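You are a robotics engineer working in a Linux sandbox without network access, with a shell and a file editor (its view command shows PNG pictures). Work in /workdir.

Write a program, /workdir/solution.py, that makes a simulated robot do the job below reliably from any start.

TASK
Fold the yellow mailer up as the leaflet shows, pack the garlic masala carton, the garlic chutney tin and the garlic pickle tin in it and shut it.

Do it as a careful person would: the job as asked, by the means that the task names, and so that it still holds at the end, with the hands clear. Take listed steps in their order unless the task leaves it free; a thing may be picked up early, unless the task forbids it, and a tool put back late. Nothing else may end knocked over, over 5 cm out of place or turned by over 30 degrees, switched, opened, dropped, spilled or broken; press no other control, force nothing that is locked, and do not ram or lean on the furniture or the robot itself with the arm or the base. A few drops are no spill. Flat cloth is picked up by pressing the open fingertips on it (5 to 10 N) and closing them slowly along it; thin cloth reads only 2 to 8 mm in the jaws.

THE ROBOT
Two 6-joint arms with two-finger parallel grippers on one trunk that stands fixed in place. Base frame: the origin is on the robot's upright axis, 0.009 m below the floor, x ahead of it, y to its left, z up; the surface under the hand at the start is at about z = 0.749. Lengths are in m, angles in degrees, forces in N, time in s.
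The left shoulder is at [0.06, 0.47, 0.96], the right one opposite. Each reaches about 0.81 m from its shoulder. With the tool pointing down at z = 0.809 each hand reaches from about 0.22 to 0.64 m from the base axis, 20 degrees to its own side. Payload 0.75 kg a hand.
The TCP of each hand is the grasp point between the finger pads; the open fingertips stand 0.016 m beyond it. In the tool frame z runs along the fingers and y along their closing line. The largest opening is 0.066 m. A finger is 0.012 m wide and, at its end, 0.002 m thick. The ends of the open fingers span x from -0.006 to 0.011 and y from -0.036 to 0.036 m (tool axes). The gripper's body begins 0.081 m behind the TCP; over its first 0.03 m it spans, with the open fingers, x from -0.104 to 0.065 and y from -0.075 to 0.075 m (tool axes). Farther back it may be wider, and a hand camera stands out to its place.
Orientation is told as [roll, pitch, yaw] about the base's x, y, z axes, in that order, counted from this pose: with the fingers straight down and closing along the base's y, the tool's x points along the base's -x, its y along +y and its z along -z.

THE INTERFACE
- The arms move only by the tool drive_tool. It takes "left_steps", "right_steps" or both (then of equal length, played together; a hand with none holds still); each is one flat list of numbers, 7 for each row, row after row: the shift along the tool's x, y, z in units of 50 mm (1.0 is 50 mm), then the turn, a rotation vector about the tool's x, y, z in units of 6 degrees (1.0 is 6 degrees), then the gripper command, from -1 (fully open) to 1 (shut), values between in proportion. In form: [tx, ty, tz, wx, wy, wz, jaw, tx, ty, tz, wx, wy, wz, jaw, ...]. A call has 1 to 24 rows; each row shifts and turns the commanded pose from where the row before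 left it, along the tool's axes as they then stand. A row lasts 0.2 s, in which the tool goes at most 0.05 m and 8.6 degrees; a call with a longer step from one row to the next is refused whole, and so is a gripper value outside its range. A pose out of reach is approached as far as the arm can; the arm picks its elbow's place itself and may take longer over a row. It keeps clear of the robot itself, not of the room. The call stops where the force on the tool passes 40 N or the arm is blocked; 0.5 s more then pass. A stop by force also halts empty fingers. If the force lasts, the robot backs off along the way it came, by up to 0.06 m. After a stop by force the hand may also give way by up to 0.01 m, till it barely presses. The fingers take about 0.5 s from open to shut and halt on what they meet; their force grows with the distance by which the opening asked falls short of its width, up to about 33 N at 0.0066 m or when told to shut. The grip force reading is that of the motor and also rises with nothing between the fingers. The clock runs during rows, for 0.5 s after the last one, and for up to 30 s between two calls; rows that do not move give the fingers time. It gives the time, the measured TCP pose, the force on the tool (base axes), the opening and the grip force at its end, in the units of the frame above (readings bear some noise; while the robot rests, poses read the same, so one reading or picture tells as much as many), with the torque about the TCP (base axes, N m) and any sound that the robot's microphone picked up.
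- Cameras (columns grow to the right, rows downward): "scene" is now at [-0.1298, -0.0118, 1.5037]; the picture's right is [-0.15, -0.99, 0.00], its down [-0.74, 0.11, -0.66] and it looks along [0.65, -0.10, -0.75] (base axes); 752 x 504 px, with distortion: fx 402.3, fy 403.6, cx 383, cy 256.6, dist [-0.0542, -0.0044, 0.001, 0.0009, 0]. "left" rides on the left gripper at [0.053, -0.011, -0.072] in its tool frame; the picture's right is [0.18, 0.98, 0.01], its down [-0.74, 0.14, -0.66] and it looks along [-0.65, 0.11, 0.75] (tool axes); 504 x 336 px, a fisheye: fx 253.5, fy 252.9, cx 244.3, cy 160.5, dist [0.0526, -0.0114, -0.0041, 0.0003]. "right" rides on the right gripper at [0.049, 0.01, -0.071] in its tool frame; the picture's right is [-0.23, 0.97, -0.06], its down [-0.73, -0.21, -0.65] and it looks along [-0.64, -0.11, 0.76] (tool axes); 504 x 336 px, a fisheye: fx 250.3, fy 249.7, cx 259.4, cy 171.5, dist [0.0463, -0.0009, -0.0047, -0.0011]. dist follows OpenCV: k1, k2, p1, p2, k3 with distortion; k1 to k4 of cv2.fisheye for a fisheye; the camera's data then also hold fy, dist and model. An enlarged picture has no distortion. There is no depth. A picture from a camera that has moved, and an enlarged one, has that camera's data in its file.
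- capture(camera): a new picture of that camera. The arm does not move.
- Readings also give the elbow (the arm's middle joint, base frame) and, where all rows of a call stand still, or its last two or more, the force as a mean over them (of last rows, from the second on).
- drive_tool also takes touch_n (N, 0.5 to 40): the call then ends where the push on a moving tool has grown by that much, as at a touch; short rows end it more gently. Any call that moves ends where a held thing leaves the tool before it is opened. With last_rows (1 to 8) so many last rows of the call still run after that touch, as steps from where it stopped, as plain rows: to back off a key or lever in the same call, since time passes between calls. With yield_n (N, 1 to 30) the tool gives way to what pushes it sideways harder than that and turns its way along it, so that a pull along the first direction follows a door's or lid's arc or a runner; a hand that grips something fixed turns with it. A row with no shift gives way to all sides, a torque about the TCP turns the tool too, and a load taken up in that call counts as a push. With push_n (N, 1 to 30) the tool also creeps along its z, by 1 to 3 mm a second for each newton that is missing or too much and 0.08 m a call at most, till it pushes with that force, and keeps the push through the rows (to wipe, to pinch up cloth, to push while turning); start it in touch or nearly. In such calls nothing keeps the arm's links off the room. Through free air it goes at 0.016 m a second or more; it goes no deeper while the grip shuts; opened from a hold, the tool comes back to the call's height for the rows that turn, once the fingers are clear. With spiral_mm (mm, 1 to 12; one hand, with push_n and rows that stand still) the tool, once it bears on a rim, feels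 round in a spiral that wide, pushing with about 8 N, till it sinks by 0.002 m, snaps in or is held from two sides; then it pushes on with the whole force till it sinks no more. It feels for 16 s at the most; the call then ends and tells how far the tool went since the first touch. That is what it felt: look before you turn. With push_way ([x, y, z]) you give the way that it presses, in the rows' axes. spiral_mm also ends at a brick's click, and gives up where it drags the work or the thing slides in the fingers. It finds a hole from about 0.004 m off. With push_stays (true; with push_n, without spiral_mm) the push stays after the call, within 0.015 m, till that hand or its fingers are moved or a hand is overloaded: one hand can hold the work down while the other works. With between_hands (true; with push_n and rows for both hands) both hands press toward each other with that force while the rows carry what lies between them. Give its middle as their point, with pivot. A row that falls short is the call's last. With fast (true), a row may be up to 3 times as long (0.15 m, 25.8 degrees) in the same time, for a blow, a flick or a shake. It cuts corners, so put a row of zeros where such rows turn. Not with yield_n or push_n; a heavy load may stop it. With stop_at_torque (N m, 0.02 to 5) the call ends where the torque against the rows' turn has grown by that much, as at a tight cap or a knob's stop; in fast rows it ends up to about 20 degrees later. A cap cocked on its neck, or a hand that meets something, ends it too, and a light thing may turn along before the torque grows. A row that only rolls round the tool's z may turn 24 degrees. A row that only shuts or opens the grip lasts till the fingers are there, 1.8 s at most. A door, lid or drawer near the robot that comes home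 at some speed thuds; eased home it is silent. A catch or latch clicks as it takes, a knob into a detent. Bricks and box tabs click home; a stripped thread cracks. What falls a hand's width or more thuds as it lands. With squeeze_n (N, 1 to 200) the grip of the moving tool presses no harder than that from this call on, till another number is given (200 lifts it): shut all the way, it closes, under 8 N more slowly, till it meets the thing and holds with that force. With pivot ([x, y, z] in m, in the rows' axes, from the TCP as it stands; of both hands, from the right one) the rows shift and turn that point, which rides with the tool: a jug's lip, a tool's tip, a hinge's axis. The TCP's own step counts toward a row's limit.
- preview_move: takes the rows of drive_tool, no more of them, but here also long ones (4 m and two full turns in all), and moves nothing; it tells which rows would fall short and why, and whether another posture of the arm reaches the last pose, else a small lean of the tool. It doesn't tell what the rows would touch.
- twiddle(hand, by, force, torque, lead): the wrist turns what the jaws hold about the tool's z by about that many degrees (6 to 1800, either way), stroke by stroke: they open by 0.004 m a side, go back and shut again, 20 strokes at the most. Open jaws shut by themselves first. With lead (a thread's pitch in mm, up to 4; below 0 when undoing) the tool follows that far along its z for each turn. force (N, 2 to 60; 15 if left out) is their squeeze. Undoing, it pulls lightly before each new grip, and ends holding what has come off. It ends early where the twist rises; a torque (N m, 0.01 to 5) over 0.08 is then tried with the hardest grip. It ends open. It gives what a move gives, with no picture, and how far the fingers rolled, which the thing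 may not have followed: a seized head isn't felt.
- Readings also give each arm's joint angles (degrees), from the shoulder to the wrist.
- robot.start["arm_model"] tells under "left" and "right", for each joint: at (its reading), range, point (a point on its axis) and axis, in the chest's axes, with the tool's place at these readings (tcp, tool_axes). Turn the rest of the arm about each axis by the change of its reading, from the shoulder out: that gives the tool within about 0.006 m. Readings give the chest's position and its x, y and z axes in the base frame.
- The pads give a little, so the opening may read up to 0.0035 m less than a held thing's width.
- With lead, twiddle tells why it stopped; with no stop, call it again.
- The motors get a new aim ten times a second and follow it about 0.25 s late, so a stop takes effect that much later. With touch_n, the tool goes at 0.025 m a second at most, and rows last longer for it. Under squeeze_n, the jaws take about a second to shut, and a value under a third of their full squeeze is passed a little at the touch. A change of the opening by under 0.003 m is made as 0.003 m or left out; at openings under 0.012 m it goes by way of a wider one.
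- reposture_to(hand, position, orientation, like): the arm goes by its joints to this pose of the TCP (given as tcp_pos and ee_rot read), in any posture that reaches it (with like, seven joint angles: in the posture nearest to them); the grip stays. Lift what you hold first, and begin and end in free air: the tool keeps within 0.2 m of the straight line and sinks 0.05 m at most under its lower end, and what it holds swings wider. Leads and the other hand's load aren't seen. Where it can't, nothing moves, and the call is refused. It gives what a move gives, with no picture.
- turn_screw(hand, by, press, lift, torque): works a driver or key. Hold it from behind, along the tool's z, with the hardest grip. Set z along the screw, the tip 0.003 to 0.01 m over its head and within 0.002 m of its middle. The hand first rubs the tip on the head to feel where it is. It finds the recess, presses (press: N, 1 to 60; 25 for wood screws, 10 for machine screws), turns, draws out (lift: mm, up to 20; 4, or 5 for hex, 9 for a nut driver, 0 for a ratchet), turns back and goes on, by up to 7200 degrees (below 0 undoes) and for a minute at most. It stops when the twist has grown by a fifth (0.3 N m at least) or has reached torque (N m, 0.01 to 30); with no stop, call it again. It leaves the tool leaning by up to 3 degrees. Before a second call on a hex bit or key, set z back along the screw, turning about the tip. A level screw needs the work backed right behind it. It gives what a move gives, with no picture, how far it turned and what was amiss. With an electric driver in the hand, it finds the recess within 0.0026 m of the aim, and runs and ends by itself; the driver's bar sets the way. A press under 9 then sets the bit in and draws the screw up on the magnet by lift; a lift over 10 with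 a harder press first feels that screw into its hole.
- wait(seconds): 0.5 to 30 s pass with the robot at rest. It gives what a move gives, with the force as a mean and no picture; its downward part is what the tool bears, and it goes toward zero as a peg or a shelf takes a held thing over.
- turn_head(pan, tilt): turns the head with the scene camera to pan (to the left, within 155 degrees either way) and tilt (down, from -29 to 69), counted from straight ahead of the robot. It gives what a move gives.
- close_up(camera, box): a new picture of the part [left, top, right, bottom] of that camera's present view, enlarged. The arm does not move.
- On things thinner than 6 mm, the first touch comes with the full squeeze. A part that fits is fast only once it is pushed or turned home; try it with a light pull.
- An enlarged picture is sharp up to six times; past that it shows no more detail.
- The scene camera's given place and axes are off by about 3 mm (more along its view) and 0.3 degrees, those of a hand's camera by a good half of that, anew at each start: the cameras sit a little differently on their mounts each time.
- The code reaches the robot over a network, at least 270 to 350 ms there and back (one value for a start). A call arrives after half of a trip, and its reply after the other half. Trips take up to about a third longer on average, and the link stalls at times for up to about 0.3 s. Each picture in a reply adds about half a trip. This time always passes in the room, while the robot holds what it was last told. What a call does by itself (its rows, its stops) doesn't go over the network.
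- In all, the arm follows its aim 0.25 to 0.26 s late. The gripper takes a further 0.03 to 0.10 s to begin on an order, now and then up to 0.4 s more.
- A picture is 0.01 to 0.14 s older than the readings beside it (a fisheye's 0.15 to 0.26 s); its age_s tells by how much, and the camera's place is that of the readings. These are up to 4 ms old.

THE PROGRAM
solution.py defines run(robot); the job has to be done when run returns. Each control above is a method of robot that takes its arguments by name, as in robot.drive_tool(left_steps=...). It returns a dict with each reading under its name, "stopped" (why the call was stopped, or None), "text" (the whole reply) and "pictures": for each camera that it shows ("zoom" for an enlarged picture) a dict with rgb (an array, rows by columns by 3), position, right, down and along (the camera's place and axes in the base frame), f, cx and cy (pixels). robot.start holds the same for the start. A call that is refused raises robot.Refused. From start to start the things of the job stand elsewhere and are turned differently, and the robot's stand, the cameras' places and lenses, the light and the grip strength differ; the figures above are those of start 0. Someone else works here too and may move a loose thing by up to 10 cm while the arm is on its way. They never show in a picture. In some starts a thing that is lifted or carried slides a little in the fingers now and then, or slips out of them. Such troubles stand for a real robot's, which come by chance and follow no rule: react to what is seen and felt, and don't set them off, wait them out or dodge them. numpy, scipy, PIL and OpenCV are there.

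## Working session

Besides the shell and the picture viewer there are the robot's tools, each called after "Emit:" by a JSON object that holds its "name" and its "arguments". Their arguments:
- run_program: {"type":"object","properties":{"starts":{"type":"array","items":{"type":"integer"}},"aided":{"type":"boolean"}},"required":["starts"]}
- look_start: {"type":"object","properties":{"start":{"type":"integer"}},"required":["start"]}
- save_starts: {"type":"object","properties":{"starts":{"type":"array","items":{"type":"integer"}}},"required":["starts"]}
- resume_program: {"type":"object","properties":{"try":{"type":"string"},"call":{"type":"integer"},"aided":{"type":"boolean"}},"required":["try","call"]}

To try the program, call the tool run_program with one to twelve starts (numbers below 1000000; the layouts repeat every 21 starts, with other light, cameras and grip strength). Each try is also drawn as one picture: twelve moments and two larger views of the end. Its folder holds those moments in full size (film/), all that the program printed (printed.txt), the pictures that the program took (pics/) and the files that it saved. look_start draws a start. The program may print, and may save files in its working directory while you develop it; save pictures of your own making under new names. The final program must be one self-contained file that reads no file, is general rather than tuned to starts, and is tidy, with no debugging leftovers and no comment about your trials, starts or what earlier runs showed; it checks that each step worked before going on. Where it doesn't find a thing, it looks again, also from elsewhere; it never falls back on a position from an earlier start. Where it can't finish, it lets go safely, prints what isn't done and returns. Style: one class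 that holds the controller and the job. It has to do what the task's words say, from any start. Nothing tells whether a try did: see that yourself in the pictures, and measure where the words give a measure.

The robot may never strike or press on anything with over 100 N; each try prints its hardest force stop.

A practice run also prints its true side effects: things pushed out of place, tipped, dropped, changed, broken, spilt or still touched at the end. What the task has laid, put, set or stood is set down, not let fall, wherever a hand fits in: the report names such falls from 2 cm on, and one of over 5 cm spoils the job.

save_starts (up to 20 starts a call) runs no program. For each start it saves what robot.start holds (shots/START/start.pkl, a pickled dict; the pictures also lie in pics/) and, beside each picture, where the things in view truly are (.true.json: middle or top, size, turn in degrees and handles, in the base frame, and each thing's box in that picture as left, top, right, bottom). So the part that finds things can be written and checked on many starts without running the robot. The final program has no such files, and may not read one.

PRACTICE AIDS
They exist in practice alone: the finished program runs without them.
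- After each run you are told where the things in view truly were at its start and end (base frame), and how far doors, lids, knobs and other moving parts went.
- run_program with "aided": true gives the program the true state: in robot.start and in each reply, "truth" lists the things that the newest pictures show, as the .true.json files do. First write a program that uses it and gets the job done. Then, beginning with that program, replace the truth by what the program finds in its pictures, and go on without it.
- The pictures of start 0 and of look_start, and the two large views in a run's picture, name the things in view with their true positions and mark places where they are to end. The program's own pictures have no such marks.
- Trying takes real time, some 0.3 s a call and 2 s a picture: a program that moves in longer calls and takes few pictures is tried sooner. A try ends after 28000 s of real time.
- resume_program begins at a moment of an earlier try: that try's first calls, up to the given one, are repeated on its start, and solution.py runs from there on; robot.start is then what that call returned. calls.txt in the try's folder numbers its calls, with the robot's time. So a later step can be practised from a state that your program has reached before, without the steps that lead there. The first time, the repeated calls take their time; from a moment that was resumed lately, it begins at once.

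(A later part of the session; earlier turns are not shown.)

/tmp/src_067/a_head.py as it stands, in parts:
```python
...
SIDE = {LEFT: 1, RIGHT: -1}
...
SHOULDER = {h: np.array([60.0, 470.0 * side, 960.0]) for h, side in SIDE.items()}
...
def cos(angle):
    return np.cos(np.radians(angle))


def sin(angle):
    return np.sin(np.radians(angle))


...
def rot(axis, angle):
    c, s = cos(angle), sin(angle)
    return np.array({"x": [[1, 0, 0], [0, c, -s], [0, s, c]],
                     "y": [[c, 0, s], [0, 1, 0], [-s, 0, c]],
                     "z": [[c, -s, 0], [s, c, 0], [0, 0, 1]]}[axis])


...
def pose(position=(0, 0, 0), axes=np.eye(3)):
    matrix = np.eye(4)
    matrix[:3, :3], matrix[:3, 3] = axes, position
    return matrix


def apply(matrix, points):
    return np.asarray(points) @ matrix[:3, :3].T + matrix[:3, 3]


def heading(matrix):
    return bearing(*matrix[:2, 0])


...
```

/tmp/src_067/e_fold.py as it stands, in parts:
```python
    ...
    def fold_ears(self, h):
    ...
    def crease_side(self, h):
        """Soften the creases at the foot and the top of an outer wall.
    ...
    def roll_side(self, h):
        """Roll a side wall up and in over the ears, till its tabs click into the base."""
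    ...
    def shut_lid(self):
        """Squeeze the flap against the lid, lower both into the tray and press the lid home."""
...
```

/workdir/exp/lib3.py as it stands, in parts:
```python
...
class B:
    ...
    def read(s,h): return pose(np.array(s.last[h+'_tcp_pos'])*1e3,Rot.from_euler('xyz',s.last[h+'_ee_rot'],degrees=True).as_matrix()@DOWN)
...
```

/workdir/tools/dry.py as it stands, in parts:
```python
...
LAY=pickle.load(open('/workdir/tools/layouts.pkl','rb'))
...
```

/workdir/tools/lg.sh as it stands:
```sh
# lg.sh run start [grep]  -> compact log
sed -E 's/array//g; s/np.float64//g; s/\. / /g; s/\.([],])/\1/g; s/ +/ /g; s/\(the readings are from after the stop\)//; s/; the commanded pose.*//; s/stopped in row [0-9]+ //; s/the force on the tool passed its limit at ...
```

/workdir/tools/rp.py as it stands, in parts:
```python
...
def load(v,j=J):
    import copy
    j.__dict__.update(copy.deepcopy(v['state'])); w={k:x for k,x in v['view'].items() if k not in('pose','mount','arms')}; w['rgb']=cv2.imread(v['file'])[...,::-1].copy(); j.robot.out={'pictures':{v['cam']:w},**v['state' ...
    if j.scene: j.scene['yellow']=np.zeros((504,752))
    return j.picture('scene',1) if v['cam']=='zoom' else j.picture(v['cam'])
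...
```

```bash
cd /workdir && sed -n 271,530p src/e_fold.py
```

```text
            self.turn(h, outer=45, top=30)
            self.turn(h, hold=6, outer=86, top=10)
            self.turn(h, outer=48, top=25)
            self.regrip(h, "top", (-10, 164.5), 110)
            self.turn(h, hold=8, outer=28, top=74)
            self.turn(h, outer=34, top=46)
            held = self.has_card(h)
            self.release(h, gap=22, back=75, away=(0, 60, 10))
            self.look(h, SIDE_SHAPES)
            if held and self.angles(h)["outer"] > 20:
                return self.leave(OTHER[h])
        raise RuntimeError(f"the {h} outer wall does not come up")

    def gather(self, h):
        """Draw the front and the back wall upright, by pressing on the ears of one side."""
        now = self.angles(h)

        def at(share, up, push=0):
            angles = {**now, **{wall: now[wall] + (91 - now[wall]) * share
                                for wall in ("back", "front")}}
            ends = []
            for ear, ahead in (("back_ear", 1), ("front_ear", -1)):
                rim = np.array([(ahead * np.interp(y, (95, 127, 151), (121.5, 119, 106)), y, 0)
                                for y in range(100, 150)])
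                nearest = abs(apply(frame(ear, now), rim)[:, 0] - 33 * ahead).argmin()
                ends.append(apply(frame(ear, angles), rim[nearest]))
            y = unit(ends[0] - ends[1])
            x = unit(np.cross(y, [0, -sin(5), -cos(5)]))
            tips = pose(np.mean(ends, 0) + [0, 0, up], np.c_[x, y, np.cross(x, y)])
            return self.at(h, tips, norm(ends[0] - ends[1]) - 2, (0, 0, -push))

        self.move({h: at(0, 30)}, free=True)
        self.move({h: at(0, 10)}, free=True)
        self.move({h: [at(0, 1), at(0, -2, 8)]}, step=3)
        for share in (0.5, 1):
            self.move({h: at(share, -3, 8)}, still=1)

    def rolling(self, h, outer, curl, push=0, shift=(0, 0, 0)):
        """The target at which the leading finger lies on a side wall that is rolled so far."""
        top, slope = min(90, 0.85 * curl), outer + curl
        panel = frame("inner", {"outer": outer, "top": top, "inner": curl - top})
        tilt = np.interp(slope, (90, 150, 185, 230), (30, 26, 24, 0))
        point = apply(panel, (-16, np.interp(slope, (150, 200), (210, 216)), -2))
        if slope < 73:
            point = apply(panel, (-16, 228, -1.5)) + [0, 1 - 18 * cos(73), -18 * sin(73)]
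        gap = min(62, (102 - point[1]) / cos(tilt)) if slope > 175 else 62
        force = push * np.array([0, -sin(max(slope, 73)) * (slope < 180), cos(max(slope, 73))])
        return self.at(h, hand(point + shift, tilt, lean=17) @ pose((0, gap / 2, 0)), gap, force)

    def push_over(self, h):
        """Push a side wall up with the leading finger, and curl it in between the fingers."""
        now = self.angles(h)
        start = min(now["outer"], 90), min(now["top"] + now["inner"], 150), 0
        far, near = ((0, 40, 50), (0, 25, 0)) if sum(start) < 125 else ((0, 8, 100), (0, 7, 12))
        self.go(h, self.rolling(h, *start, far))
        self.move({h: self.rolling(h, *start, near)}, free=True)
        stages = np.maximum(start, [start, (70, 56, 1), (84, 70, 1.5), (88, 88, 2), (89, 105, 3),
                                    (90, 125, 3), (90, 145, 2), (90, 168, 0)])
        self.move({h: [self.rolling(h, *stage) for a, b in zip(stages, stages[1:])
                       for stage in np.linspace(a, b, 4)]}, step=6)
        self.expect(h, outer=90, top=90, inner=90, back=89, front=89, back_ear=90, front_ear=90)

    def astride(self, h, z, gap=0, push=0, y=94.7, tilt=0):
        """The target at which the fingers stand on both sides of a side wall."""
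        return self.at(h, hand((-16, y, z), tilt, lean=18), gap, (0, 0, -push))

    def close_wall(self, h, height, clicks):
        """Squeeze a rolled wall flat and work its tabs home, till so many clicks are heard.

        As the hand rocks and sinks from its height, it draws the inner wall down.
        """
        def rock(*stages, **options):
            self.move({h: [self.astride(h, z, 0, push, tilt=tilt) for z, push, tilt in stages]},
                      step=2, turn=1.5, still=3, firm=True, **options)

        self.move({h: self.astride(h, height)}, still=4, squeeze_n=8)
        rock((height, 0, 0), squeeze_n=200)
        for up in range(3, 9):
            if self.width(h) > 11:
                rock((height + up, 0, 7), (height - 2, 4, 0))
        for z in np.arange(height - 3, 2, -2).clip(11):
            rock((z, 8, 5), squeeze_n=8)
            rock((z, 8, 5), squeeze_n=200)
            rock((z, 8, -5))
            if self.clicks >= clicks:
                break
        rock((z, 5, 0))

    def rolled(self, h):
        now = self.angles(h)
        return now["outer"] > 80 and now["top"] + now["inner"] > 160

    def roll_side(self, h):
        """Roll a side wall up and in over the ears, till its tabs click into the base."""
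        other, clicks = OTHER[h], self.clicks + 2
        if self.rolled(other):
            self.grab_wall(other)
        else:
            self.go(other, self.at(other, hand((-15, 200, 125), 5, spin=-90), 60))
            self.look()
            self.gather(other)
        for height in (14, 34, 40):
            stayed = self.rolled(h)
            self.push_over(h)
            self.close_wall(h, 14 if stayed else height, clicks)
            locked = stayed or self.clicks >= clicks
            if locked and not self.on_wall:
                self.leave(other)
            gap, y = (36, 90) if locked else (OPEN, 86)
            self.move({h: self.astride(h, 12, gap, y=y)}, still=2)
            self.move({h: self.astride(h, 80, gap, y=y)})
            self.leave(h)
            self.look(h, SIDE_SHAPES)
            if locked:
                break
        if not (locked and self.rolled(h)):
            raise RuntimeError(f"the {h} inner wall's tabs do not click home")
        if self.on_wall:
            self.free_wall()
        self.hold(h, [(-25, 93)], [1], 62.5, gap=40, force=19)
        self.wait(4)
        self.leave(h)
        self.look()

    def fold_wing(self, h):
        self.relocate(self.work_place(RIGHT, 362, 0, -7 * (1 - SIDE[h])), (16, 5))
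        self.grab_wall(OTHER[h])
        for attempt in self.attempts(h, "wing", 80):
            self.pinch(h, "wing", (213, 125), 0, gap=26, back=45)
            self.turn(h, hold=15, wing=152 + 4 * attempt)
            self.turn(h, wing=90)
            self.release(h, gap=24, back=45, away=(0, 110, 20))
            self.look(h, flap=(-24, 12), wing=(0, 110))
        if h == LEFT:
            self.free_wall()

    def fold_flap(self):
        self.grab_wall(LEFT)
        for _ in self.attempts(RIGHT, "flap", 40):
            self.pinch(RIGHT, "flap", (287, 45), 48, spin=180, gap=30)
            self.turn(RIGHT, hold=10, flap=100)
            self.turn(RIGHT, flap=56)
            self.release(RIGHT, gap=24, away=(0, 50, 50))
            self.look(flap=(-20, 80))

    def cupping(self, lid, flap, radius, lean, slack=0, push=0, up=0):
        """The target at which one finger lies on the tuck flap and the other behind the lid."""
        angles = {"back": 90, "lid": lid, "flap": flap}
        point = apply(frame("flap", angles), (244.8 + radius, 20, -1.5))
        gap = min(OPEN, (radius * sin(flap) + 1.5 - 1.5 * cos(flap) + slack) / cos(lid - lean))
        tips = pose(point, rot("y", -lean)) @ hand((gap / 2, 0, up), 21, spin=-90)
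        return self.at(RIGHT, tips, gap, (0, 0, -push))

    def pressing(self, lid, lean=0, gap=60, push=3):
        """The target at which the fingertips lie on the lid near its front edge."""
        point = apply(frame("lid", {"back": 90, "lid": lid}), (210, 20, -1.5))
        tips = pose(point, rot("y", -lean)) @ hand((-gap / 2, 0, 0), 18, spin=-90)
        return self.at(RIGHT, tips, gap, (0, 0, -push))

    def shut_lid(self):
        """Squeeze the flap against the lid, lower both into the tray and press the lid home."""
        def cup(*stages):
            self.move({RIGHT: [self.cupping(*stage) for a, b in zip(stages, stages[1:])
                               for stage in np.linspace(a, b, 5)]}, step=4)

        self.grab_wall(LEFT)
        lid, flap = self.angles(RIGHT)["lid"], self.angles(RIGHT)["flap"]
        self.go(RIGHT, self.at(RIGHT, hand((0, 200, 250), 21, spin=-90), 60))
        for up in (30, 8):
            self.move({RIGHT: self.cupping(lid, flap, 46, lid, 20, 0, up)}, free=True)
        cup((lid, flap, 46, lid, 14, 0), (0, 75, 46, 0, 10, 1), (0, 95, 46, 0, 5, 3),
            (0, 115, 44, 0, 3, 4), (0, 132, 42, 0, 0, 3), (0, 147, 42, 0, 0, 0))
        self.free_wall()
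        cup((0, 147, 42, 0, 0, 4), (15, 147, 42, 15, 0, 8), (30, 147, 42, 30, 0, 8),
            (45, 145, 42, 38, 0, 5), (60, 135, 37, 37, 0, 4), (72, 112, 33, 36, 0, 4))
        self.move({RIGHT: [self.pressing(74, 20, 48), self.pressing(77)]}, step=4, turn=4)
        for _ in range(3):
            self.move({RIGHT: [self.pressing(84, push=4), self.pressing(90, push=6),
                               self.pressing(91, push=14)]}, step=3, still=5)
            self.leave(RIGHT)
            self.wait(5)
            self.expect(RIGHT, lid=90, flap=90)
            self.look(lid=(30, 94))
            if self.angles(RIGHT)["lid"] > 86:
                return
            self.move({RIGHT: self.pressing(self.angles(RIGHT)["lid"] - 25, push=0)}, free=True)
        raise RuntimeError("the lid does not stay shut")

    def steps(self):
        second, first = sorted(SIDE, key=self.ear_reach)
        return [("setting the goods aside", self.make_room),
                ("raising the back wall", self.raise_wall, first, "back"),
                ("raising the front wall", self.raise_wall, second, "front"),
                *((f"folding the {h} ears in", self.fold_ears, h) for h in (second, first)),
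                *(step for h in (first, second)
                  for step in ((f"raising the {h} outer wall", self.crease_side, h),
                               (f"rolling the {h} inner wall in", self.roll_side, h))),
                *((f"packing the {name}", self.pack, name) for name in GOODS),
                *((f"folding the {h} wing", self.fold_wing, h) for h in SIDE),
                ("folding the tuck flap", self.fold_flap),
                ("shutting the lid", self.shut_lid)]

    def let_go(self):
        """Set down what is carried, open the hands and take them clear, the busy one first."""
        self.on_wall = None
        for h in (self.busy, OTHER[self.busy]):
            if norm(self.joints(h)[:3] - HOME) > 5:
                if abs(self.joints(h) - self.want[h]).max() > 10:
                    self.restart(h)
                if self.gap[h] == 0 and self.width(h) > 35:
                    drop = (self.mailer - self.tips(h))[2, 3] + 9
                    self.move({h: self.by(h, (0, 0, drop))}, step=5, firm=True, touch_n=18)
                self.move({h: self.by(h, gap=min(OPEN, self.width(h) + 16))}, still=3, firm=True)
                self.move({h: self.by(h, (0, 0, 10), 45)}, step=8, firm=True)
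                self.leave(h)
                self.home(h)

    def take_stock(self):
        """Measure the folds anew that have been bent since the last look."""
        ranges = np.sort([self.folds, self.seen_folds], 0).T.clip(0, 92).astype(int) + [-4, 8]
        bent = {h: {name: ranges[part(name, side)] for name in PANELS
                    if np.ptp(ranges[part(name, side)]) > 16} for h, side in SIDE.items()}
        h = max(SIDE, key=lambda h: len(bent[h]))
        others = {name: span for name, span in bent[h].items() if name not in SIDE_SHAPES[0]}
        self.look(h, *[SIDE_SHAPES] * (len(others) < len(bent[h])), **others)

    def run(self):
        """Do the steps in their order; one that fails is begun anew with the hands clear."""
        todo, troubles = [("the whole job", self.survey)], 0
        while todo and troubles < 5:
            name, step, *arguments = todo[0]
            try:
                step(*arguments)
                todo = self.steps() if step == self.survey else todo[1:]
            except (RuntimeError, self.robot.Refused) as trouble:
                print(f"Trouble with {name}: {trouble}.")
                troubles += 1
                with suppress(RuntimeError, self.robot.Refused):
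                    self.let_go()
                    self.take_stock()
        if todo:
            print(f"Not done: {', '.join(step[0] for step in todo)}.")
        try:
            self.let_go()
        except (RuntimeError, self.robot.Refused) as trouble:
            print(f"The hands are not clear: {trouble}.")


def run(robot):
    MailerJob(robot).run()
```

```bash
cd /workdir && W=210 bash tools/lg.sh 068 54 | awk '$1>=412 && $1<=500' | sed -E 's/ b[0-9]+ f[0-9]+.*//' ; echo; W=210 bash tools/lg.sh 068 38 | awk '$1>=420 && $1<=512' | sed -E 's/ b[0-9]+ f[0-9]+.*//' | grep -v spot; echo;  W=210 bash tools/lg.sh 068 42 | awk '$1>=428 && $1<=455' | sed -E 's/ b[0-9]+ f[0-9]+.*//'
```

```text
415 995s look roll_side:27.hold:15 True met0.77 M[325.4 -6.9 744.5 -0.3] err[-3.6 3.1 2.5 0.7]
419 1006s look roll_side:30 True met0.71 M[325.6 -5.2 744.5 0.2] err[-4.4 2.8 2.5 0.2]
419 1006s MARK 9
419 1006s STEP packing the pickle tin
421 1010s spot pack:3.find_goods:4 pickle tin [433 -378 0] true [432 -382 752 -16 0]
425 1020s spot pack:7.take:11 pickle tin [429 -377 180] true [432 -382 752 -16 0]
429 !! pack:7.stow:7 (right hand): the held thing left the tool
431 1029s ANCHOR pack:7.stow:9 right [0 0 0 -0 0 0] [-0.2 0.3 -0.1 0.1 0 -0.3]
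433 1031s look pack:7.stow:10 True met0.74 M[325.8 -5 744.5 0.2] err[-4.2 3 2.5 0.2]
437 1036s look pack:7.stow:25 True met0.74 M[325.6 -5 744.5 0.2] err[-4.4 3 2.5 0.2]
439 1039s spot pack:3.find_goods:4 pickle tin [433 -376 0] true [433 -380 752 -14 0]
442 1043s spot pack:7.take:11 pickle tin [430 -375 180] true [433 -380 752 -14 0]
448 1052s look pack:7.stow:10 True met0.74 M[325.5 -5 744.5 0.2] err[-4.5 3 2.5 0.2]
456 1069s look pack:7.stow:25 True met0.74 M[325.6 -5 744.5 0.2] err[-4.4 3 2.5 0.2]
458 1072s spot pack:3.find_goods:4 pickle tin [365 -37 135] true [362 -41 755 27 0]
458 1072s MARK 10
458 1072s STEP packing the chutney tin
459 1072s spot pack:3.find_goods:4 chutney tin [432 423 90] true [436 420 751 -58 0]
463 1078s spot pack:7.take:11 chutney tin [430 422 90] true [436 420 751 -58 0]
469 1089s look pack:7.stow:10 True met0.75 M[325.6 -5 744.5 0.2] err[-4.4 3 2.5 0.2]
477 1107s look pack:7.stow:25 True met0.79 M[325.6 -5.1 744.5 0.3] err[-3.4 2.9 2.5 0.3]
479 1110s spot pack:3.find_goods:4 chutney tin [316 -36 95] true [301 -41 754 -168 0]
479 1110s MARK 11
479 1110s STEP packing the masala carton
480 1110s spot pack:3.find_goods:4 masala carton [537 -376 176] true [539 -381 751 175 0]
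484 1120s spot pack:7.take:11 masala carton [521 -316 175] true [522 -321 751 175 0]
486 1122s spot pack:7.take:11 masala carton [519 -315 175] true [522 -321 751 175 0]
493 1136s look pack:7.stow:10 True met0.79 M[325.6 -5.1 744.5 0.3] err[-3.4 2.9 2.5 0.3]

423 992s look roll_side:27.hold:15 True met0.76 M[322.2 12.7 733.7 4.2] err[-3.8 -6.3 1.7 0.2]
427 1002s look roll_side:30 True met0.74 M[322.4 9.1 733.7 3 ] err[-3.6 -5.9 1.7 0 ]
427 1002s MARK 9
427 1002s STEP packing the pickle tin
438 1020s look pack:7.stow:10 True met0.70 M[322.4 8.9 733.7 3 ] err[-3.6 -6.1 1.7 0 ]
446 1036s look pack:7.stow:25 True met0.72 M[322.4 8.5 733.7 3.1] err[-3.6 -6.5 1.7 0.1]
448 1040s MARK 10
448 1040s STEP packing the chutney tin
457 1053s ANCHOR pack:7.stow:9 right [0 -0 0 0 -0 0] [-0.2 -0 -1.6 0.1 0 -0 ]
459 1056s look pack:7.stow:10 True met0.73 M[322.3 8.5 733.7 3.2] err[-3.7 -6.5 1.7 0.2]
467 1072s look pack:7.stow:25 True met0.72 M[322.3 8.5 733.7 3.2] err[-3.7 -6.5 1.7 0.2]
469 1075s MARK 11
469 1075s STEP packing the masala carton
480 1095s look pack:7.stow:10 True met0.70 M[322.3 8.5 733.7 3.2] err[-3.7 -6.5 1.7 0.2]
488 1111s look pack:7.stow:25 True met0.69 M[322.3 8.4 733.7 3.2] err[-3.7 -6.6 1.7 0.2]
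490 1114s MARK 12
490 1114s STEP folding the left wing
493 1125s look fold_wing:1.relocate:7.grab_wall:12 True met0.70 M[322.3 8.5 733.7 3.2] err[-3.7 -6.5 1.7 0.2]
497 !! fold_wing:1.relocate:7.grab_wall:18 None None right hand out of reach, approached as far as the arm can: row 4 (row 4: the arm would meet the robot's body; short by 0.003 m and 1.0 degrees)
498 !! fold_wing:1.relocate:7.grab_wall:18 None None right hand out of reach, approached as far as the arm can: row 1 (row 1: the arm would meet the robot's body; short by 0.015 m and 2.0 degrees)
499 !! fold_wing:1.relocate:7.grab_wall:18 None None right hand out of reach, approached as far as the arm can: row 1 (row 1: the arm would meet the robot's body; short by 0.016 m and 3.0 degrees)
500 !! fold_wing:1.relocate:7.grab_wall:18 None None right hand out of reach, approached as far as the arm can: row 1 (row 1: the arm would meet the robot's body; short by 0.016 m and 3.0 degrees)
501 1135s look fold_wing:1.relocate:7.grab_wall:7 True met0.70 M[322.2 8.7 733.7 3.3] err[-3.8 -6.3 1.7 -0.7]
508 1142s look fold_wing:1.relocate:17 False met0.70 M[343.1 4.5 733.7 3.2] err[-3.9 -6.5 1.7 0.2]
511 1147s look fold_wing:1.relocate:7.grab_wall:12 True met0.70 M[343.1 4.6 733.7 3.2] err[-3.9 -6.4 1.7 0.2]

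431 1031s look pack:7.stow:25 True met0.71 M[330.7 -4.5 753.3 -3.9] err[0.7 2.5 2.3 0.1]
433 1034s spot pack:3.find_goods:4 pickle tin [366 -38 135] true [358 -42 764 -40 0]
433 1034s MARK 10
433 1034s STEP packing the chutney tin
434 1034s spot pack:3.find_goods:4 chutney tin [627 289 90] true [623 285 759 -22 0]
437 1040s spot pack:7.take:11 chutney tin [624 285 90] true [623 285 759 -22 0]
442 1048s ANCHOR pack:7.stow:9 left [0 0 -0 -0 -0 0] [-1 0.5 -4.3 0.1 0.3 0 ]
444 1050s look pack:7.stow:10 True met0.72 M[330.7 -4.5 753.3 -3.9] err[0.7 2.5 2.3 0.1]
452 1068s look pack:7.stow:25 True met0.70 M[330.7 -4.6 753.3 -3.9] err[0.7 2.4 2.3 0.1]
454 1071s spot pack:3.find_goods:4 chutney tin [322 -34 84] true [306 -37 762 -96 0]
454 1071s MARK 11
454 1071s STEP packing the masala carton
455 1071s spot pack:3.find_goods:4 masala carton [431 -435 135] true [430 -441 758 136 0]
```

```bash
cd /workdir; cat tools/dry.py; cat tools/dryall.sh
```

```text
"""dry.py starts [step filter]: dry run of the job on saved layouts, with clearance checks."""
import sys,pickle,inspect,time
exec(compile(''.join(open(f'/workdir/src/{n}.py').read() for n in('a_head','b_arm','c_eyes','d_goods','e_fold')),'job','exec'))
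np.set_printoptions(precision=0,suppress=True,linewidth=200)
LAY=pickle.load(open('/workdir/tools/layouts.pkl','rb'))
def box(x,y,z,d=16): return np.array(np.meshgrid(*[np.linspace(a,b,int((b-a)/d)+2) for a,b in(x,y,z)])).reshape(3,-1).T
BODY=dict(rail=np.vstack([box((-22,26),(-45,45),(-105,-74)),box((-14,16),(-75,75),(-105,-74))]),cam=box((40,62),(-20,20),(-83,-61)),d405=box((-108,-60),(-23,23),(-130,-88)),motor=box((-32,32),(-32,32),(-225,-110),32))
def fingers(g): return np.array([[x,s*(g/2+y),16-d] for d in np.linspace(22,72,5) for x in(-3-d*.38,8+d*.24) for y in(d*.09,min(1.5+d*.46,28)) for s in(1,-1)])
POLY=[]
for n,sd in PARTS:
    p=np.array(PANELS[n][3],float)*[1,sd]
    if PANELS[n][2]!=90: p=np.vstack([p,p*[1,-1]])
    p=cv2.convexHull(np.float32(p))[:,0]; e=np.roll(p,-1,0)-p; m=unit(e[:,::-1]*[1,-1]); m*=np.sign(((p-p.mean(0))*m).sum(1))[:,None]; POLY.append((m,(p*m).sum(1)))
class Dry(MailerJob):
    t=0; W={}; mid=None; Refused=KeyError
    def __init__(s,i):
        s.start=pickle.load(open(f'/workdir/shots/{i}/start.pkl','rb')); s.live=False; super().__init__(s); s.live=True; s.L=LAY[i]; s.true=dict(s.L['goods']); s.held={}; s.W={}
    def joints(s,h): return s.want[h] if s.live else super().joints(h)
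    def width(s,h): return s.true[s.held[h][0]][1][0] if h in s.held else s.gap[h] or 8.5
    def has_card(s,h): return True
    def reposture_to(s,**k): s.t+=3; return s.reply
    def wait(s,t): s.t+=t
    def picture(s,*a): s.t+=1
    def send(s,rows,still,o):
        n=max(map(len,rows.values()))+still; s.t+=n*.2+np.ceil(n/24); s.clicks+=2; return True
    def find_blank(s): s.__dict__.update({k:v for k,v in s.L.items() if k!='goods'})
    def find_table(s): pass
    def find_leaflet(s):
        if s.leaflet is None or abs(heading(s.leaflet))>40: s.leaflet=pose(s.mailer[:3,3],s.table[:3,:3])@pose([370,0,0])
    def sighting(s,*a): s.t+=2; return 1
    def fit_errors(s,h,S): s.W['~'+h[0]]=len(S)
    def spot(s,n,*a): s.goods[n]=s.true[n][0]; s.cur=n; return True
    def look(s,h=LEFT,*c,height=0,**u):
        s.t+=2
        if inspect.stack(0)[1].function=='lift_edge': s.expect(h,**{k:29 for k in u})
        return True
    def rake(s,h,n):
        p=s.true[n][0]; s.true[n]=(pose(-70*unit((p[:3,3]-SHOULDER[h])*[1,1,0]))@p,s.true[n][1]); s.W['RAKE '+n]=0; super().rake(h,n)
    def put_down(s,h):
        n,G=s.held.pop(h); p=s.tips(h)@G; p[2,3]=s.true[n][0][2,3]; s.true[n]=(p,s.true[n][1]); s.gap[h]=s.true[n][1][0]; super().put_down(h)
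        if s.folds[1]==0: s.W[f'{n[0]}->{p[:2,3]}']=0
    def turn(s,h,mailer=None,hold=0,**g):
        f=s.folds.copy()
        for k,v in g.items(): f[part(k,SIDE[h])]=v
        s.mid=(s.mailer if mailer is None else mailer,f); super().turn(h,mailer,hold,**g); s.mid=None
    def play(s,plan,**o):
        if o.get('squeeze_n')==12: h=list(plan[0])[0]; s.held[h]=s.cur,inv(s.tips(h))@s.true[s.cur][0]
        st=[f.function for f in inspect.stack(0) if f.filename=='job' and f.function not in('move','swing','run')]; tag='.'.join(st[::-1][:3])
        def w(k,v,lim):
            if v<lim: s.W[tag+' '+k]=min(s.W.get(tag+' '+k,1e9),round(float(v)))
        for i,row in enumerate(plan):
            f=(i+1)/len(plan); M,F=(blend(s.mailer,s.mid[0],f),s.folds+(s.mid[1]-s.folds)*f) if s.mid else (s.mailer,s.folds); P={}; B=inv(s.shape(M,F)[0]) if CARD else []
            for h in SIDE:
                q,g=row[h][:2] if h in row else (s.want[h],s.gap[h]); g=s.width(h) if h in s.held else g; T=s.tool(h,q); parts={k:apply(T,p) for k,p in {**BODY,'fing':fingers(g)}.items()}; P[h]=p=np.vstack(list(parts.values())); n=h[0]+' '
                if h in row:
                    w(n+'j2',70-q[1],3); w(n+'j3',q[2],20); w(n+'j5',min(126-q[4],q[4]+105),4); w(n+'roll',175-max(abs(q[3]),abs(q[5])),6)
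                    if abs(q[3])>1: w(n+'sing',abs(q[4]),12)
                    w(n+'deck',np.maximum(p[:,0]-178,p[:,2]-833).min(),8); c,r=s.balls(h,q,g); w(n+'armdeck',((c[-9:,::2]-DECK).max(1)-30).min(),8)
                    if s.leaflet is not None: x,y,z=apply(inv(s.leaflet),p).T; w(n+'leaflet',np.maximum(.25*z-x,abs(y)-230).min(),10)
                elif not s.mid: continue
                for k,p in parts.items():
                    if k!='fing': w(n+k+' table',p[:,2].min()-M[2,3]+1.5,6)
                    if 'take' not in tag and 'pack' not in tag and 'aside' not in tag:
                        for nm,(G,sz) in s.true.items(): w(n+k+' '+nm[:4],(abs(apply(inv(G),p))-[sz[1]/2,sz[0]/2,26]).max(1).min(),6)
                    if (k=='fing' and ('turn' in st or 'release' in st or 'pinch' in st)) or st[0] in('shut_lid','roll_side','relocate') and k=='fing' or 'shut_lid' in st and s.gap[LEFT]: continue
                    for (name,sd),b,(m,d) in zip(PARTS,B,POLY):
                        u=apply(b,p); w(f'{n}{k}-{"_lr"[sd]}{name}',np.maximum((u[:,:2]@m.T-d).max(1),abs(u[:,2])-1.5).min(),-1 if k=='fing' else 3)
            w('hands',norm(P[LEFT][::3,None]-P[RIGHT][::3],axis=2).min(),25)
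        return super().play(plan,**o)
CARD='card' in sys.argv
for i in eval(sys.argv[1]):
    d=Dry(i); d.run(); G={}
    for k,v in d.W.items(): G.setdefault(k.split(' ')[0],[]).append(' '.join(k.split(' ')[1:])+f' {v}')
    print(i,f'{d.t:.0f}s',d.work_place(LEFT,345,0,0)[:2,3],' | '.join(k+' '+','.join(v) for k,v in G.items()),flush=True)
export OMP_NUM_THREADS=1; cd /workdir
python tools/dry.py "range(10)" > /tmp/d0.txt & python tools/dry.py "range(10,20)" > /tmp/d1.txt; wait
cat /tmp/d0.txt /tmp/d1.txt | sed -E 's/ \| (fold_ears.turn|crease_side.turn|roll_side|roll_side.leave) hands [0-9]*//g; s/ \| shut_lid(.cup)? r j3 11//g; s/~[lr]  8 \| //g; s/\] 0/]/g; s/\. +/ /g' | cut -c1-400
```

```bash
cd /workdir && ls shots | tr '\n' ' '; python - <<'E'
import json,glob,numpy as np
for s in range(20):
    f=glob.glob(f'shots/{s}/pics/*scene*.true.json')
    T=json.load(open(f[0])); T=T if isinstance(T,list) else T.get('things',T)
    d={t['name']:t for t in T}
    m=d.get('yellow mailer')
    if not m: print(s,'no mailer'); continue
    c=np.array(m['centre'])*1e3; yaw=(m['yaw']+270)%360-180; a=np.radians(yaw); R=np.array([[np.cos(a),np.sin(a)],[-np.sin(a),np.cos(a)]])
    o=f'{s:2d} M({c[0]:.0f},{c[1]:.0f},{yaw:.0f})'
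    for n in ('garlic masala carton','garlic chutney tin','garlic pickle tin'):
        if n in d:
            g=np.array(d[n]['centre'])*1e3; l=R@(g-c)[:2]; o+=f' | ({g[0]:.0f},{g[1]:.0f}) loc({l[0]:.0f},{l[1]:.0f}) '+'x'.join(f'{v*1e3:.0f}' for v in d[n]['size'])
        else: o+=' | -'
    print(o)
E
```

```text
0 1 10 11 12 13 14 15 16 17 18 19 2 3 4 5 6 7 8 9  0 M(385,-125,-14) | (431,-356) loc(101,-213) 77x49x19 | (655,153) loc(195,335) 51x51x21 | (251,-498) loc(-40,-394) 51x51x23
 1 M(330,-29,2) | (367,-367) loc(25,-339) 71x46x19 | (464,240) loc(143,264) 49x49x19 | (583,-153) loc(249,-133) 50x50x25
 2 M(255,16,5) | (487,-255) loc(207,-290) 79x50x20 | (466,-175) loc(194,-209) 55x55x20 | (539,352) loc(312,310) 50x50x24
 3 M(341,27,-4) | (335,349) loc(-28,321) 72x46x20 | (393,-288) loc(74,-311) 54x54x19 | (505,-345) loc(190,-360) 50x50x23
 4 M(305,143,11) | (401,-194) loc(30,-349) 73x47x19 | (572,-171) loc(202,-359) 56x56x21 | (368,451) loc(121,290) 51x51x26
 5 M(316,-103,-18) | (422,-447) loc(207,-294) 79x51x20 | (625,207) loc(198,390) 54x54x21 | (241,-396) loc(19,-302) 49x49x24
 6 M(349,83,8) | (600,-141) loc(217,-257) 79x51x21 | (398,481) loc(104,387) 53x53x19 | (503,-187) loc(115,-289) 46x46x24
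 7 M(293,86,-2) | (432,-348) loc(154,-429) 72x46x20 | (511,-147) loc(226,-225) 54x54x21 | (346,410) loc(42,326) 47x47x25
 8 M(343,28,26) | (637,-146) loc(188,-285) 74x48x20 | (596,-352) loc(61,-452) 56x56x21 | (482,329) loc(257,210) 51x51x22
 9 M(346,134,21) | (477,-107) loc(36,-272) 73x47x22 | (302,-186) loc(-156,-283) 52x52x20 | (326,477) loc(104,327) 44x44x26
10 M(289,17,5) | (392,355) loc(132,328) 79x51x20 | (573,-201) loc(264,-242) 48x48x20 | (437,-209) loc(128,-238) 45x45x25
11 M(335,18,36) | (313,273) loc(132,219) 70x45x21 | (483,-380) loc(-114,-409) 54x54x20 | (673,-207) loc(141,-381) 52x52x23
12 M(270,-108,10) | (569,-230) loc(273,-172) 75x48x20 | (322,317) loc(125,410) 52x52x20 | (439,-325) loc(129,-243) 50x50x23
13 M(239,29,22) | (430,324) loc(288,202) 79x50x18 | (678,-166) loc(334,-345) 53x53x21 | (586,-187) loc(241,-330) 46x46x24
14 M(278,23,31) | (430,392) loc(320,238) 81x52x21 | (212,-271) loc(-208,-218) 52x52x19 | (380,-308) loc(-83,-336) 48x48x24
15 M(335,34,-13) | (442,-309) loc(181,-310) 80x51x20 | (551,315) loc(147,322) 55x55x21 | (417,-227) loc(139,-236) 45x45x25
16 M(307,73,17) | (358,380) loc(139,279) 77x49x22 | (460,-211) loc(63,-316) 48x48x19 | (551,-266) loc(134,-396) 47x47x26
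17 M(250,-4,18) | (499,284) loc(326,197) 73x47x20 | (539,-244) loc(201,-318) 49x49x21 | (416,-357) loc(49,-387) 51x51x23
18 M(290,-37,15) | (579,-212) loc(234,-244) 75x48x20 | (605,-328) loc(229,-363) 54x54x21 | (291,337) loc(98,361) 50x50x24
19 M(337,-9,-4) | (586,274) loc(229,300) 80x51x21 | (577,-268) loc(257,-242) 53x53x19 | (426,-250) loc(106,-234) 51x51x26
```

```bash
cd /workdir && export OMP_NUM_THREADS=1 && python - <<'E'
s=open('tools/dry.py').read()
s=s.replace("class Dry(MailerJob):",'''def layout(i):
    if i<100: return LAY[i]
    r=np.random.default_rng(i); L=LAY[int(r.integers(20))]
    M=pose([r.uniform(228,395),r.uniform(-140,150),L['mailer'][2,3]+r.uniform(-3,3)],rot('z',r.uniform(-34,38))); G=M@inv(L['mailer'])
    o={k:(G@v if k in('mailer','table','leaflet') and v is not None else v) for k,v in L.items()}; o['goods']={}
    if o['leaflet'] is not None and abs(heading(L['leaflet']))>40: o['leaflet']=None
    for n,(p,sz) in L['goods'].items():
        while True:
            K=LAY[int(r.integers(20))]; u=apply(inv(K['table']),list(K['goods'].values())[r.integers(3)][0][:3,3])*[1,r.choice([1,-1]),0]+np.r_[r.normal(0,20,2),0]
            g=apply(o['table'],u); g[2]=(G@p)[2,3]; x,y,_=apply(inv(M),g)
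            if g[0]>205 and min(norm((g-SHOULDER[h])[:2]) for h in SIDE)<695 and min(norm((g-SHOULDER[h])[:2]) for h in SIDE)>185 and abs(y)>(275 if abs(x)<105 else 190) and all(norm(g-v[0][:3,3])>82 for v in o['goods'].values()): break
        o['goods'][n]=pose(g,rot('z',r.uniform(0,180))),sz
    return o
class Dry(MailerJob):''')
s=s.replace("shots/{i}/start.pkl","shots/{i%20}/start.pkl").replace("s.L=LAY[i]","s.L=layout(i)")
s=s.replace("print(i,f'{d.t:.0f}s',","print(i,np.r_[d.L['mailer'][:2,3],heading(d.L['mailer']),heading(d.L['table'])],")
open('tools/dry.py','w').write(s)
open('tools/dryall.sh','w').write('''export OMP_NUM_THREADS=1; cd /workdir; A=${1:-0}; B=${2:-20}
python tools/dry.py "range($A,$B,2)" > /tmp/d0.txt 2>&1 & python tools/dry.py "range($A+1,$B,2)" > /tmp/d1.txt 2>&1; wait
cat /tmp/d0.txt /tmp/d1.txt | sed -E 's/ \\| (fold_ears.turn|crease_side.turn|roll_side|roll_side.leave|roll_side.push_over|roll_side.close_wall) hands [0-9]*//g; s/ \\| shut_lid(.cup)? r j3 1[0-9]//g; s/~[lr]  8( \\| )?//g; s/[mcp]->\\[[-0-9. ]*\\] 0( \\| )?//g; s/\\. +/ /g' | cut -c1-400
''')
E
time bash tools/dryall.sh 100 140
```

```text
100 [328 -56 36 50.] [345 0.] survey.calibrate.home l leaflet -11 | make_room.set_aside.take l leaflet 3 | make_room.set_aside.find_goods l leaflet 9 | raise_wall.lift_edge.go l leaflet 3 | raise_wall.pinch.go l leaflet -15 | raise_wall.turn l leaflet -34 | raise_wall.hold.go l leaflet -19 | fold_ears.hold.go l leaflet 9 | fold_ears.pinch.go l leaflet -29 | fold_ears.pinch l leaflet 8 | crease_sid
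102 [326 99 15 26.] [345 0.] roll_side.push_over l sing 10,hands 20,r sing 10 | pack.take.go l roll 5 | pack.take l roll 5 | pack.stow l roll 5 | shut_lid.cup r sing 10 | shut_lid r sing 10
104 [344 -77 -7 -34.] [345 0.] crease_side.regrip r sing 12,l sing 12 | roll_side.push_over r sing 10,hands 20,l sing 10 | pack.take r deck 5 | shut_lid.cup r sing 10 | shut_lid r sing 9
106 [ 235 -104 35 37.] [345 0.] survey.calibrate l leaflet -37 | survey.calibrate.home l leaflet -56 | make_room.set_aside.take l leaflet -51 | make_room.set_aside.find_goods l leaflet -56 | raise_wall.lift_edge.go l leaflet -58,l deck 3 | raise_wall.lift_edge l deck -30 | raise_wall.lift_edge.stroke l deck -29 | raise_wall.pinch.go l leaflet -77 | raise_wall.turn l leaflet -24 | raise_wall.hold.g
108 [ 334 -106 -17 -12.] [345 0.] shut_lid.cup r sing 11 | shut_lid r sing 12
110 [314 67 -17 -44.] [345 0.] survey.calibrate.home r leaflet -2 | raise_wall.lift_edge.go r leaflet 4 | raise_wall.pinch.go r leaflet 9 | raise_wall.turn r leaflet -44 | raise_wall.hold.go r leaflet 7 | fold_ears.pinch.go r leaflet -7 | crease_side.pinch.go r leaflet 8 | roll_side.push_over.go r leaflet 7 | roll_side.push_over r sing 10,hands 20,l sing 10 | fold_wing.grab_wall.go r leaflet 7 | f
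112 [369 92 -28 -28.] [345 0.] raise_wall.pinch.go r roll 6 | roll_side.push_over r sing 11,hands 20,l sing 11 | shut_lid.cup r sing 10 | shut_lid r sing 11
114 [252 -14 10 10.] [345 0.] roll_side.push_over l sing 11,hands 20,r sing 11 | shut_lid.cup r sing 10 | shut_lid r sing 11
Trouble with setting the goods aside: the masala carton is out of reach.
116 [374 138 3 0.] [345 0.] RAKE masala carton 0 | roll_side.push_over l sing 11,hands 20,r sing 11 | shut_lid.cup r sing 10 | shut_lid r sing 11
118 [385 -60 4 25.] [345 0.] raise_wall.pinch.go r roll -2,r j2 0 | raise_wall.pinch r j2 -4,r roll -1 | raise_wall.turn r j2 1,r roll 1 | roll_side.push_over r sing 11,hands 20,l sing 11 | shut_lid.cup r sing 11 | shut_lid r sing 11
120 [238 -67 8 12.] [345 0.] raise_wall.turn r deck 5,l leaflet -68 | raise_wall.lift_edge l leaflet 10 | raise_wall.pinch.go l leaflet 8 | fold_ears.pinch l leaflet 9 | roll_side.push_over r sing 11,hands 20,l sing 11 | shut_lid.cup r sing 10 | shut_lid r sing 11
122 [257 -31 25 23.] [345 0.] crease_side.regrip l sing 12,r sing 12 | roll_side.push_over l sing 10,hands 20,r sing 10 | shut_lid.cup r sing 10 | shut_lid r sing 10
124 [359 141 13 11.] [345 0.] roll_side.push_over l sing 10,hands 20,r sing 10 | shut_lid.cup r sing 10 | shut_lid r sing 10
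126 [ 385 -121 -25 -20.] [382 -14.] raise_wall.turn r roll 5 | fold_ears.turn l j2 -11,l j3 11,l j5 -3,hands 20 | fold_wing.pinch.go r j3 11,r sing 9 | shut_lid.cup r sing 6
128 [307 -14 -28 -56.] [345 0.] survey.calibrate r leaflet -1 | survey.calibrate.home r leaflet -14 | make_room.set_aside.take r leaflet -14,l j2 -2,l roll -5,l sing 0 | make_room.set_aside.find_goods r leaflet 3 | RAKE masala carton 0 | raise_wall.lift_edge.go r leaflet -24 | raise_wall.pinch.go r leaflet -24 | raise_wall.pinch r rail chut -2 | raise_wall.turn r rail chut 0,r leaflet 9 | raise_wa
130 [241 -51 20 -7.] [345 0.] roll_side.push_over l sing 10,hands 20,r sing 10 | shut_lid.cup r sing 10 | shut_lid r sing 10
132 [362 76 26 24.] [357 5.] fold_ears.turn r j2 -1,hands 20 | roll_side.push_over l sing 11,hands 20,r sing 12 | shut_lid.cup r sing 10 | shut_lid r sing 10
134 [312 18 -12 1.] [345 0.] roll_side.push_over r sing 12,hands 20,l sing 12 | shut_lid.cup r sing 11 | shut_lid r sing 11
136 [ 240 -106 26 30.] [345 0.] raise_wall.lift_edge l deck 3 | raise_wall.lift_edge.stroke l deck 3 | raise_wall.turn l leaflet 2 | fold_ears.pinch l leaflet 5 | roll_side.push_over l sing 11,hands 20,r sing 11 | shut_lid.cup r sing 10 | shut_lid r sing 11
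Trouble with setting the goods aside: the masala carton is out of reach.
138 [359 23 28 23.] [345 0.] RAKE masala carton 0 | roll_side.push_over l sing 12,hands 20,r sing 12 | shut_lid.cup r sing 11 | shut_lid r sing 11
101 [288 88 -13 -8.] [345 0.] make_room.set_aside.take l leaflet 0 | make_room.set_aside l leaflet 5 | roll_side.push_over l sing 11,hands 20,r sing 11 | shut_lid.cup r sing 10 | shut_lid r sing 11
103 [265 -87 28 0.] [345 0.] roll_side.push_over l sing 10,hands 20,r sing 10 | shut_lid.cup r sing 10 | shut_lid r sing 10
105 [ 394 -112 -5 -19.] [370 -8.] fold_ears.turn l j2 -7,l j5 1,hands 20,r j2 2 | shut_lid.cup r sing 7 | shut_lid r sing 8
107 [308 6 1 1.] [345 0.] crease_side.pinch l rail masa 2 | roll_side.push_over l sing 10,hands 20,r sing 10 | shut_lid.cup r sing 10 | shut_lid r sing 10
109 [369 78 9 -18.] [345 0.] roll_side.push_over l sing 10,hands 20,r sing 10 | shut_lid.cup r sing 10 | shut_lid r sing 10
111 [256 7 21 18.] [345 0.] raise_wall.turn l deck 7 | roll_side.push_over l sing 12,hands 20,r sing 12 | shut_lid.cup r sing 11 | shut_lid r sing 11
Trouble with setting the goods aside: the masala carton is out of reach.
113 [253 -98 -1 -14.] [345 0.] RAKE masala carton 0 | roll_side.push_over r sing 10,hands 20,l sing 10 | shut_lid.cup r sing 10 | shut_lid r sing 10
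115 [329 18 -34 -39.] [345 0.] raise_wall.turn r leaflet 8 | roll_side.push_over r sing 12,hands 20,l sing 12 | shut_lid.cup r sing 11 | shut_lid r sing 11
117 [254 35 3 3.] [345 0.] roll_side.push_over l sing 10,hands 20,r sing 10 | shut_lid.cup r sing 10 | shut_lid r sing 10
119 [350 98 20 31.] [364 11.] fold_ears.turn r j2 -8,r j5 0,hands 20 | crease_side.regrip l sing 11 | roll_side.push_over l sing 11,hands 20,r sing 12 | shut_lid.cup r sing 10 | shut_lid r sing 10
121 [278 99 9 -4.] [345 0.] roll_side.push_over l sing 10,hands 20,r sing 10 | shut_lid.cup r sing 10 | shut_lid r sing 10
123 [237 -76 -21 -16.] [345 0.] shut_lid.cup r sing 11 | shut_lid r sing 12
125 [310 -27 -27 -30.] [345 0.] raise_wall.turn r leaflet -16 | roll_side.push_over r sing 11,hands 20,l sing 11 | shut_lid.cup r sing 10 | shut_lid r sing 11
127 [263 -53 -11 -10.] [345 0.] raise_wall.pinch r rail pick 3 | roll_side.push_over r sing 10,hands 20,l sing 10 | shut_lid.cup r sing 10 | shut_lid r sing 10
Trouble with setting the goods aside: the masala carton is out of reach.
Trouble with setting the goods aside: the masala carton is out of reach.
Trouble with setting the goods aside: the masala carton is out of reach.
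Trouble with setting the goods aside: the masala carton is out of reach.
Trouble with setting the goods aside: the masala carton is out of reach.
Not done: setting the goods aside, raising the back wall, raising the front wall, folding the right ears in, folding the left ears in, raising the left outer wall, rolling the left inner wall in, raising the right outer wall, rolling the right inner wall in, packing the pickle tin, packing the chutney tin, packing the masala carton, folding the left wing, folding the right wing, folding the tuck f
129 [267 120 22 -6.] [345 0.] RAKE masala carton 0
131 [328 14 -28 -32.] [345 0.] roll_side.push_over r sing 11,hands 20,l sing 11 | shut_lid.cup r sing 10 | shut_lid r sing 11
133 [314 -35 9 11.] [345 0.] raise_wall.pinch.go r roll 6 | roll_side.push_over r sing 10,hands 20,l sing 10 | shut_lid.cup r sing 10 | shut_lid r sing 10
135 [275 121 -18 -22.] [345 0.] raise_wall.turn l deck 6 | roll_side.push_over l sing 12,hands 20,r sing 12 | shut_lid.cup r sing 11 | shut_lid r sing 11
137 [274 -16 -0 -4.] [345 0.] roll_side.push_over r sing 12,hands 20,l sing 12 | shut_lid.cup r sing 11 | shut_lid r sing 11
139 [325 -99 34 45.] [345 0.] survey.calibrate l leaflet 4 | survey.calibrate.home l leaflet -8 | raise_wall.pinch.go l leaflet -2 | raise_wall.turn l leaflet -50 | fold_ears.pinch.go l leaflet -7 | crease_side.pinch.go l leaflet 1 | crease_side.regrip l sing 12,r sing 12 | roll_side.push_over.go l leaflet 8 | roll_side.push_over l sing 10,hands 20,r sing 10 | shut_lid.cup r sing 10 | shut_lid r s
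real	2m10.505s
user	4m10.802s
sys	0m3.269s
```

```bash
cd /workdir && export OMP_NUM_THREADS=1 && python - <<'E'
import pickle
exec(open('src/a_head.py').read().split('class MailerJob')[0])
np.set_printoptions(precision=0,suppress=True,linewidth=200)
LAY=pickle.load(open('tools/layouts.pkl','rb'))
for i in sorted(range(20),key=lambda i:heading(LAY[i]['table'])):
    L=LAY[i]; R=L['table'][:3,:3].T; lf=L['leaflet']
    print(f'{i:2d} th{heading(L["table"]):4.0f} dyaw{heading(L["mailer"])-heading(L["table"]):4.0f}',(R@L['mailer'][:3,3])[:2],'leaf',lf is not None and np.r_[(R@lf[:3,3])[:2],heading(lf)],*[np.r_[(R@g[0][:3,3])[:2],min(norm((g[0][:3,3]-SHOULDER[h])[:2]) for h in SIDE)] for g in L['goods'].values()])
E
```

```text
 5 th -31 dyaw  13 [331.  76.] leaf [696. 143. -37.] [ 411. -215.  196.] [429. 499. 623.] [ 592. -166.  363.]
 0 th  -9 dyaw  -5 [399. -61.] leaf [785. -64. -19.] [ 326. -453.  193.] [623. 254. 674.] [ 481. -284.  388.]
 3 th  -3 dyaw  -1 [335.  47.] leaf [651. -41. -15.] [ 522. -318.  462.] [ 408. -267.  379.] [316. 366. 300.]
19 th  -1 dyaw  -3 [339.  -5.] leaf [780. 124. -47.] [ 430. -243.  427.] [ 582. -258.  555.] [581. 284. 561.]
15 th   1 dyaw -13 [328.  31.] leaf [692. -17.  -2.] [ 413. -234.  432.] [556. 305. 515.] [ 437. -317.  415.]
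14 th   3 dyaw  27 [277.  12.] leaf [643. -81.   8.] [ 363. -327.  359.] [ 198. -282.  250.] [450. 369. 378.]
 1 th   5 dyaw  -3 [329. -56.] leaf [ 682. -284.    7.] [ 567. -203.  612.] [483. 199. 465.] [ 334. -398.  324.]
 2 th   5 dyaw   0 [253.  -6.] leaf [661. -22.  14.] [568. 304. 493.] [ 449. -215.  502.] [ 463. -296.  478.]
12 th   5 dyaw   6 [ 260. -128.] leaf [ 632. -189.   -8.] [ 409. -362.  406.] [348. 288. 303.] [ 547. -279.  563.]
10 th   7 dyaw  -2 [290. -17.] leaf [653. 149.   7.] [ 408. -261.  459.] [ 544. -269.  579.] [432. 305. 351.]
 4 th   9 dyaw   3 [329.  92.] leaf [670.  78.   1.] [434. 388. 309.] [ 538. -258.  593.] [ 366. -254.  439.]
11 th   9 dyaw  27 [337. -26.] leaf [692. -63.  -5.] [ 632. -310.  667.] [ 418. -451.  432.] [352. 221. 321.]
 6 th  13 dyaw  -5 [361.   0.] leaf [678. 133.  20.] [ 448. -295.  526.] [496. 379. 338.] [ 553. -272.  632.]
16 th  13 dyaw   4 [315.   8.] leaf [648. -51.   8.] [ 477. -383.  532.] [ 401. -309.  477.] [434. 290. 311.]
18 th  13 dyaw   2 [277. -94.] leaf [ 716. -115.  -45.] [359. 263. 267.] [ 516. -456.  563.] [ 516. -337.  580.]
17 th  15 dyaw   3 [240. -65.] leaf [ 566. -254.   -6.] [ 309. -453.  374.] [ 457. -375.  530.] [556. 145. 477.]
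 9 th  17 dyaw   4 [371.  25.] leaf [701. 144.   8.] [451. 361. 266.] [ 234. -266.  373.] [ 425. -242.  553.]
13 th  17 dyaw   5 [236. -37.] leaf False [ 506. -350.  597.] [ 600. -357.  689.] [506. 184. 398.]
 7 th  19 dyaw -21 [305. -15.] leaf [ 671. -225.   18.] [461. 275. 292.] [ 435. -305.  555.] [ 295. -470.  391.]
 8 th  37 dyaw -11 [ 291. -183.] leaf False [583. -27. 445.] [ 264. -640.  549.] [ 421. -500.  662.]
```

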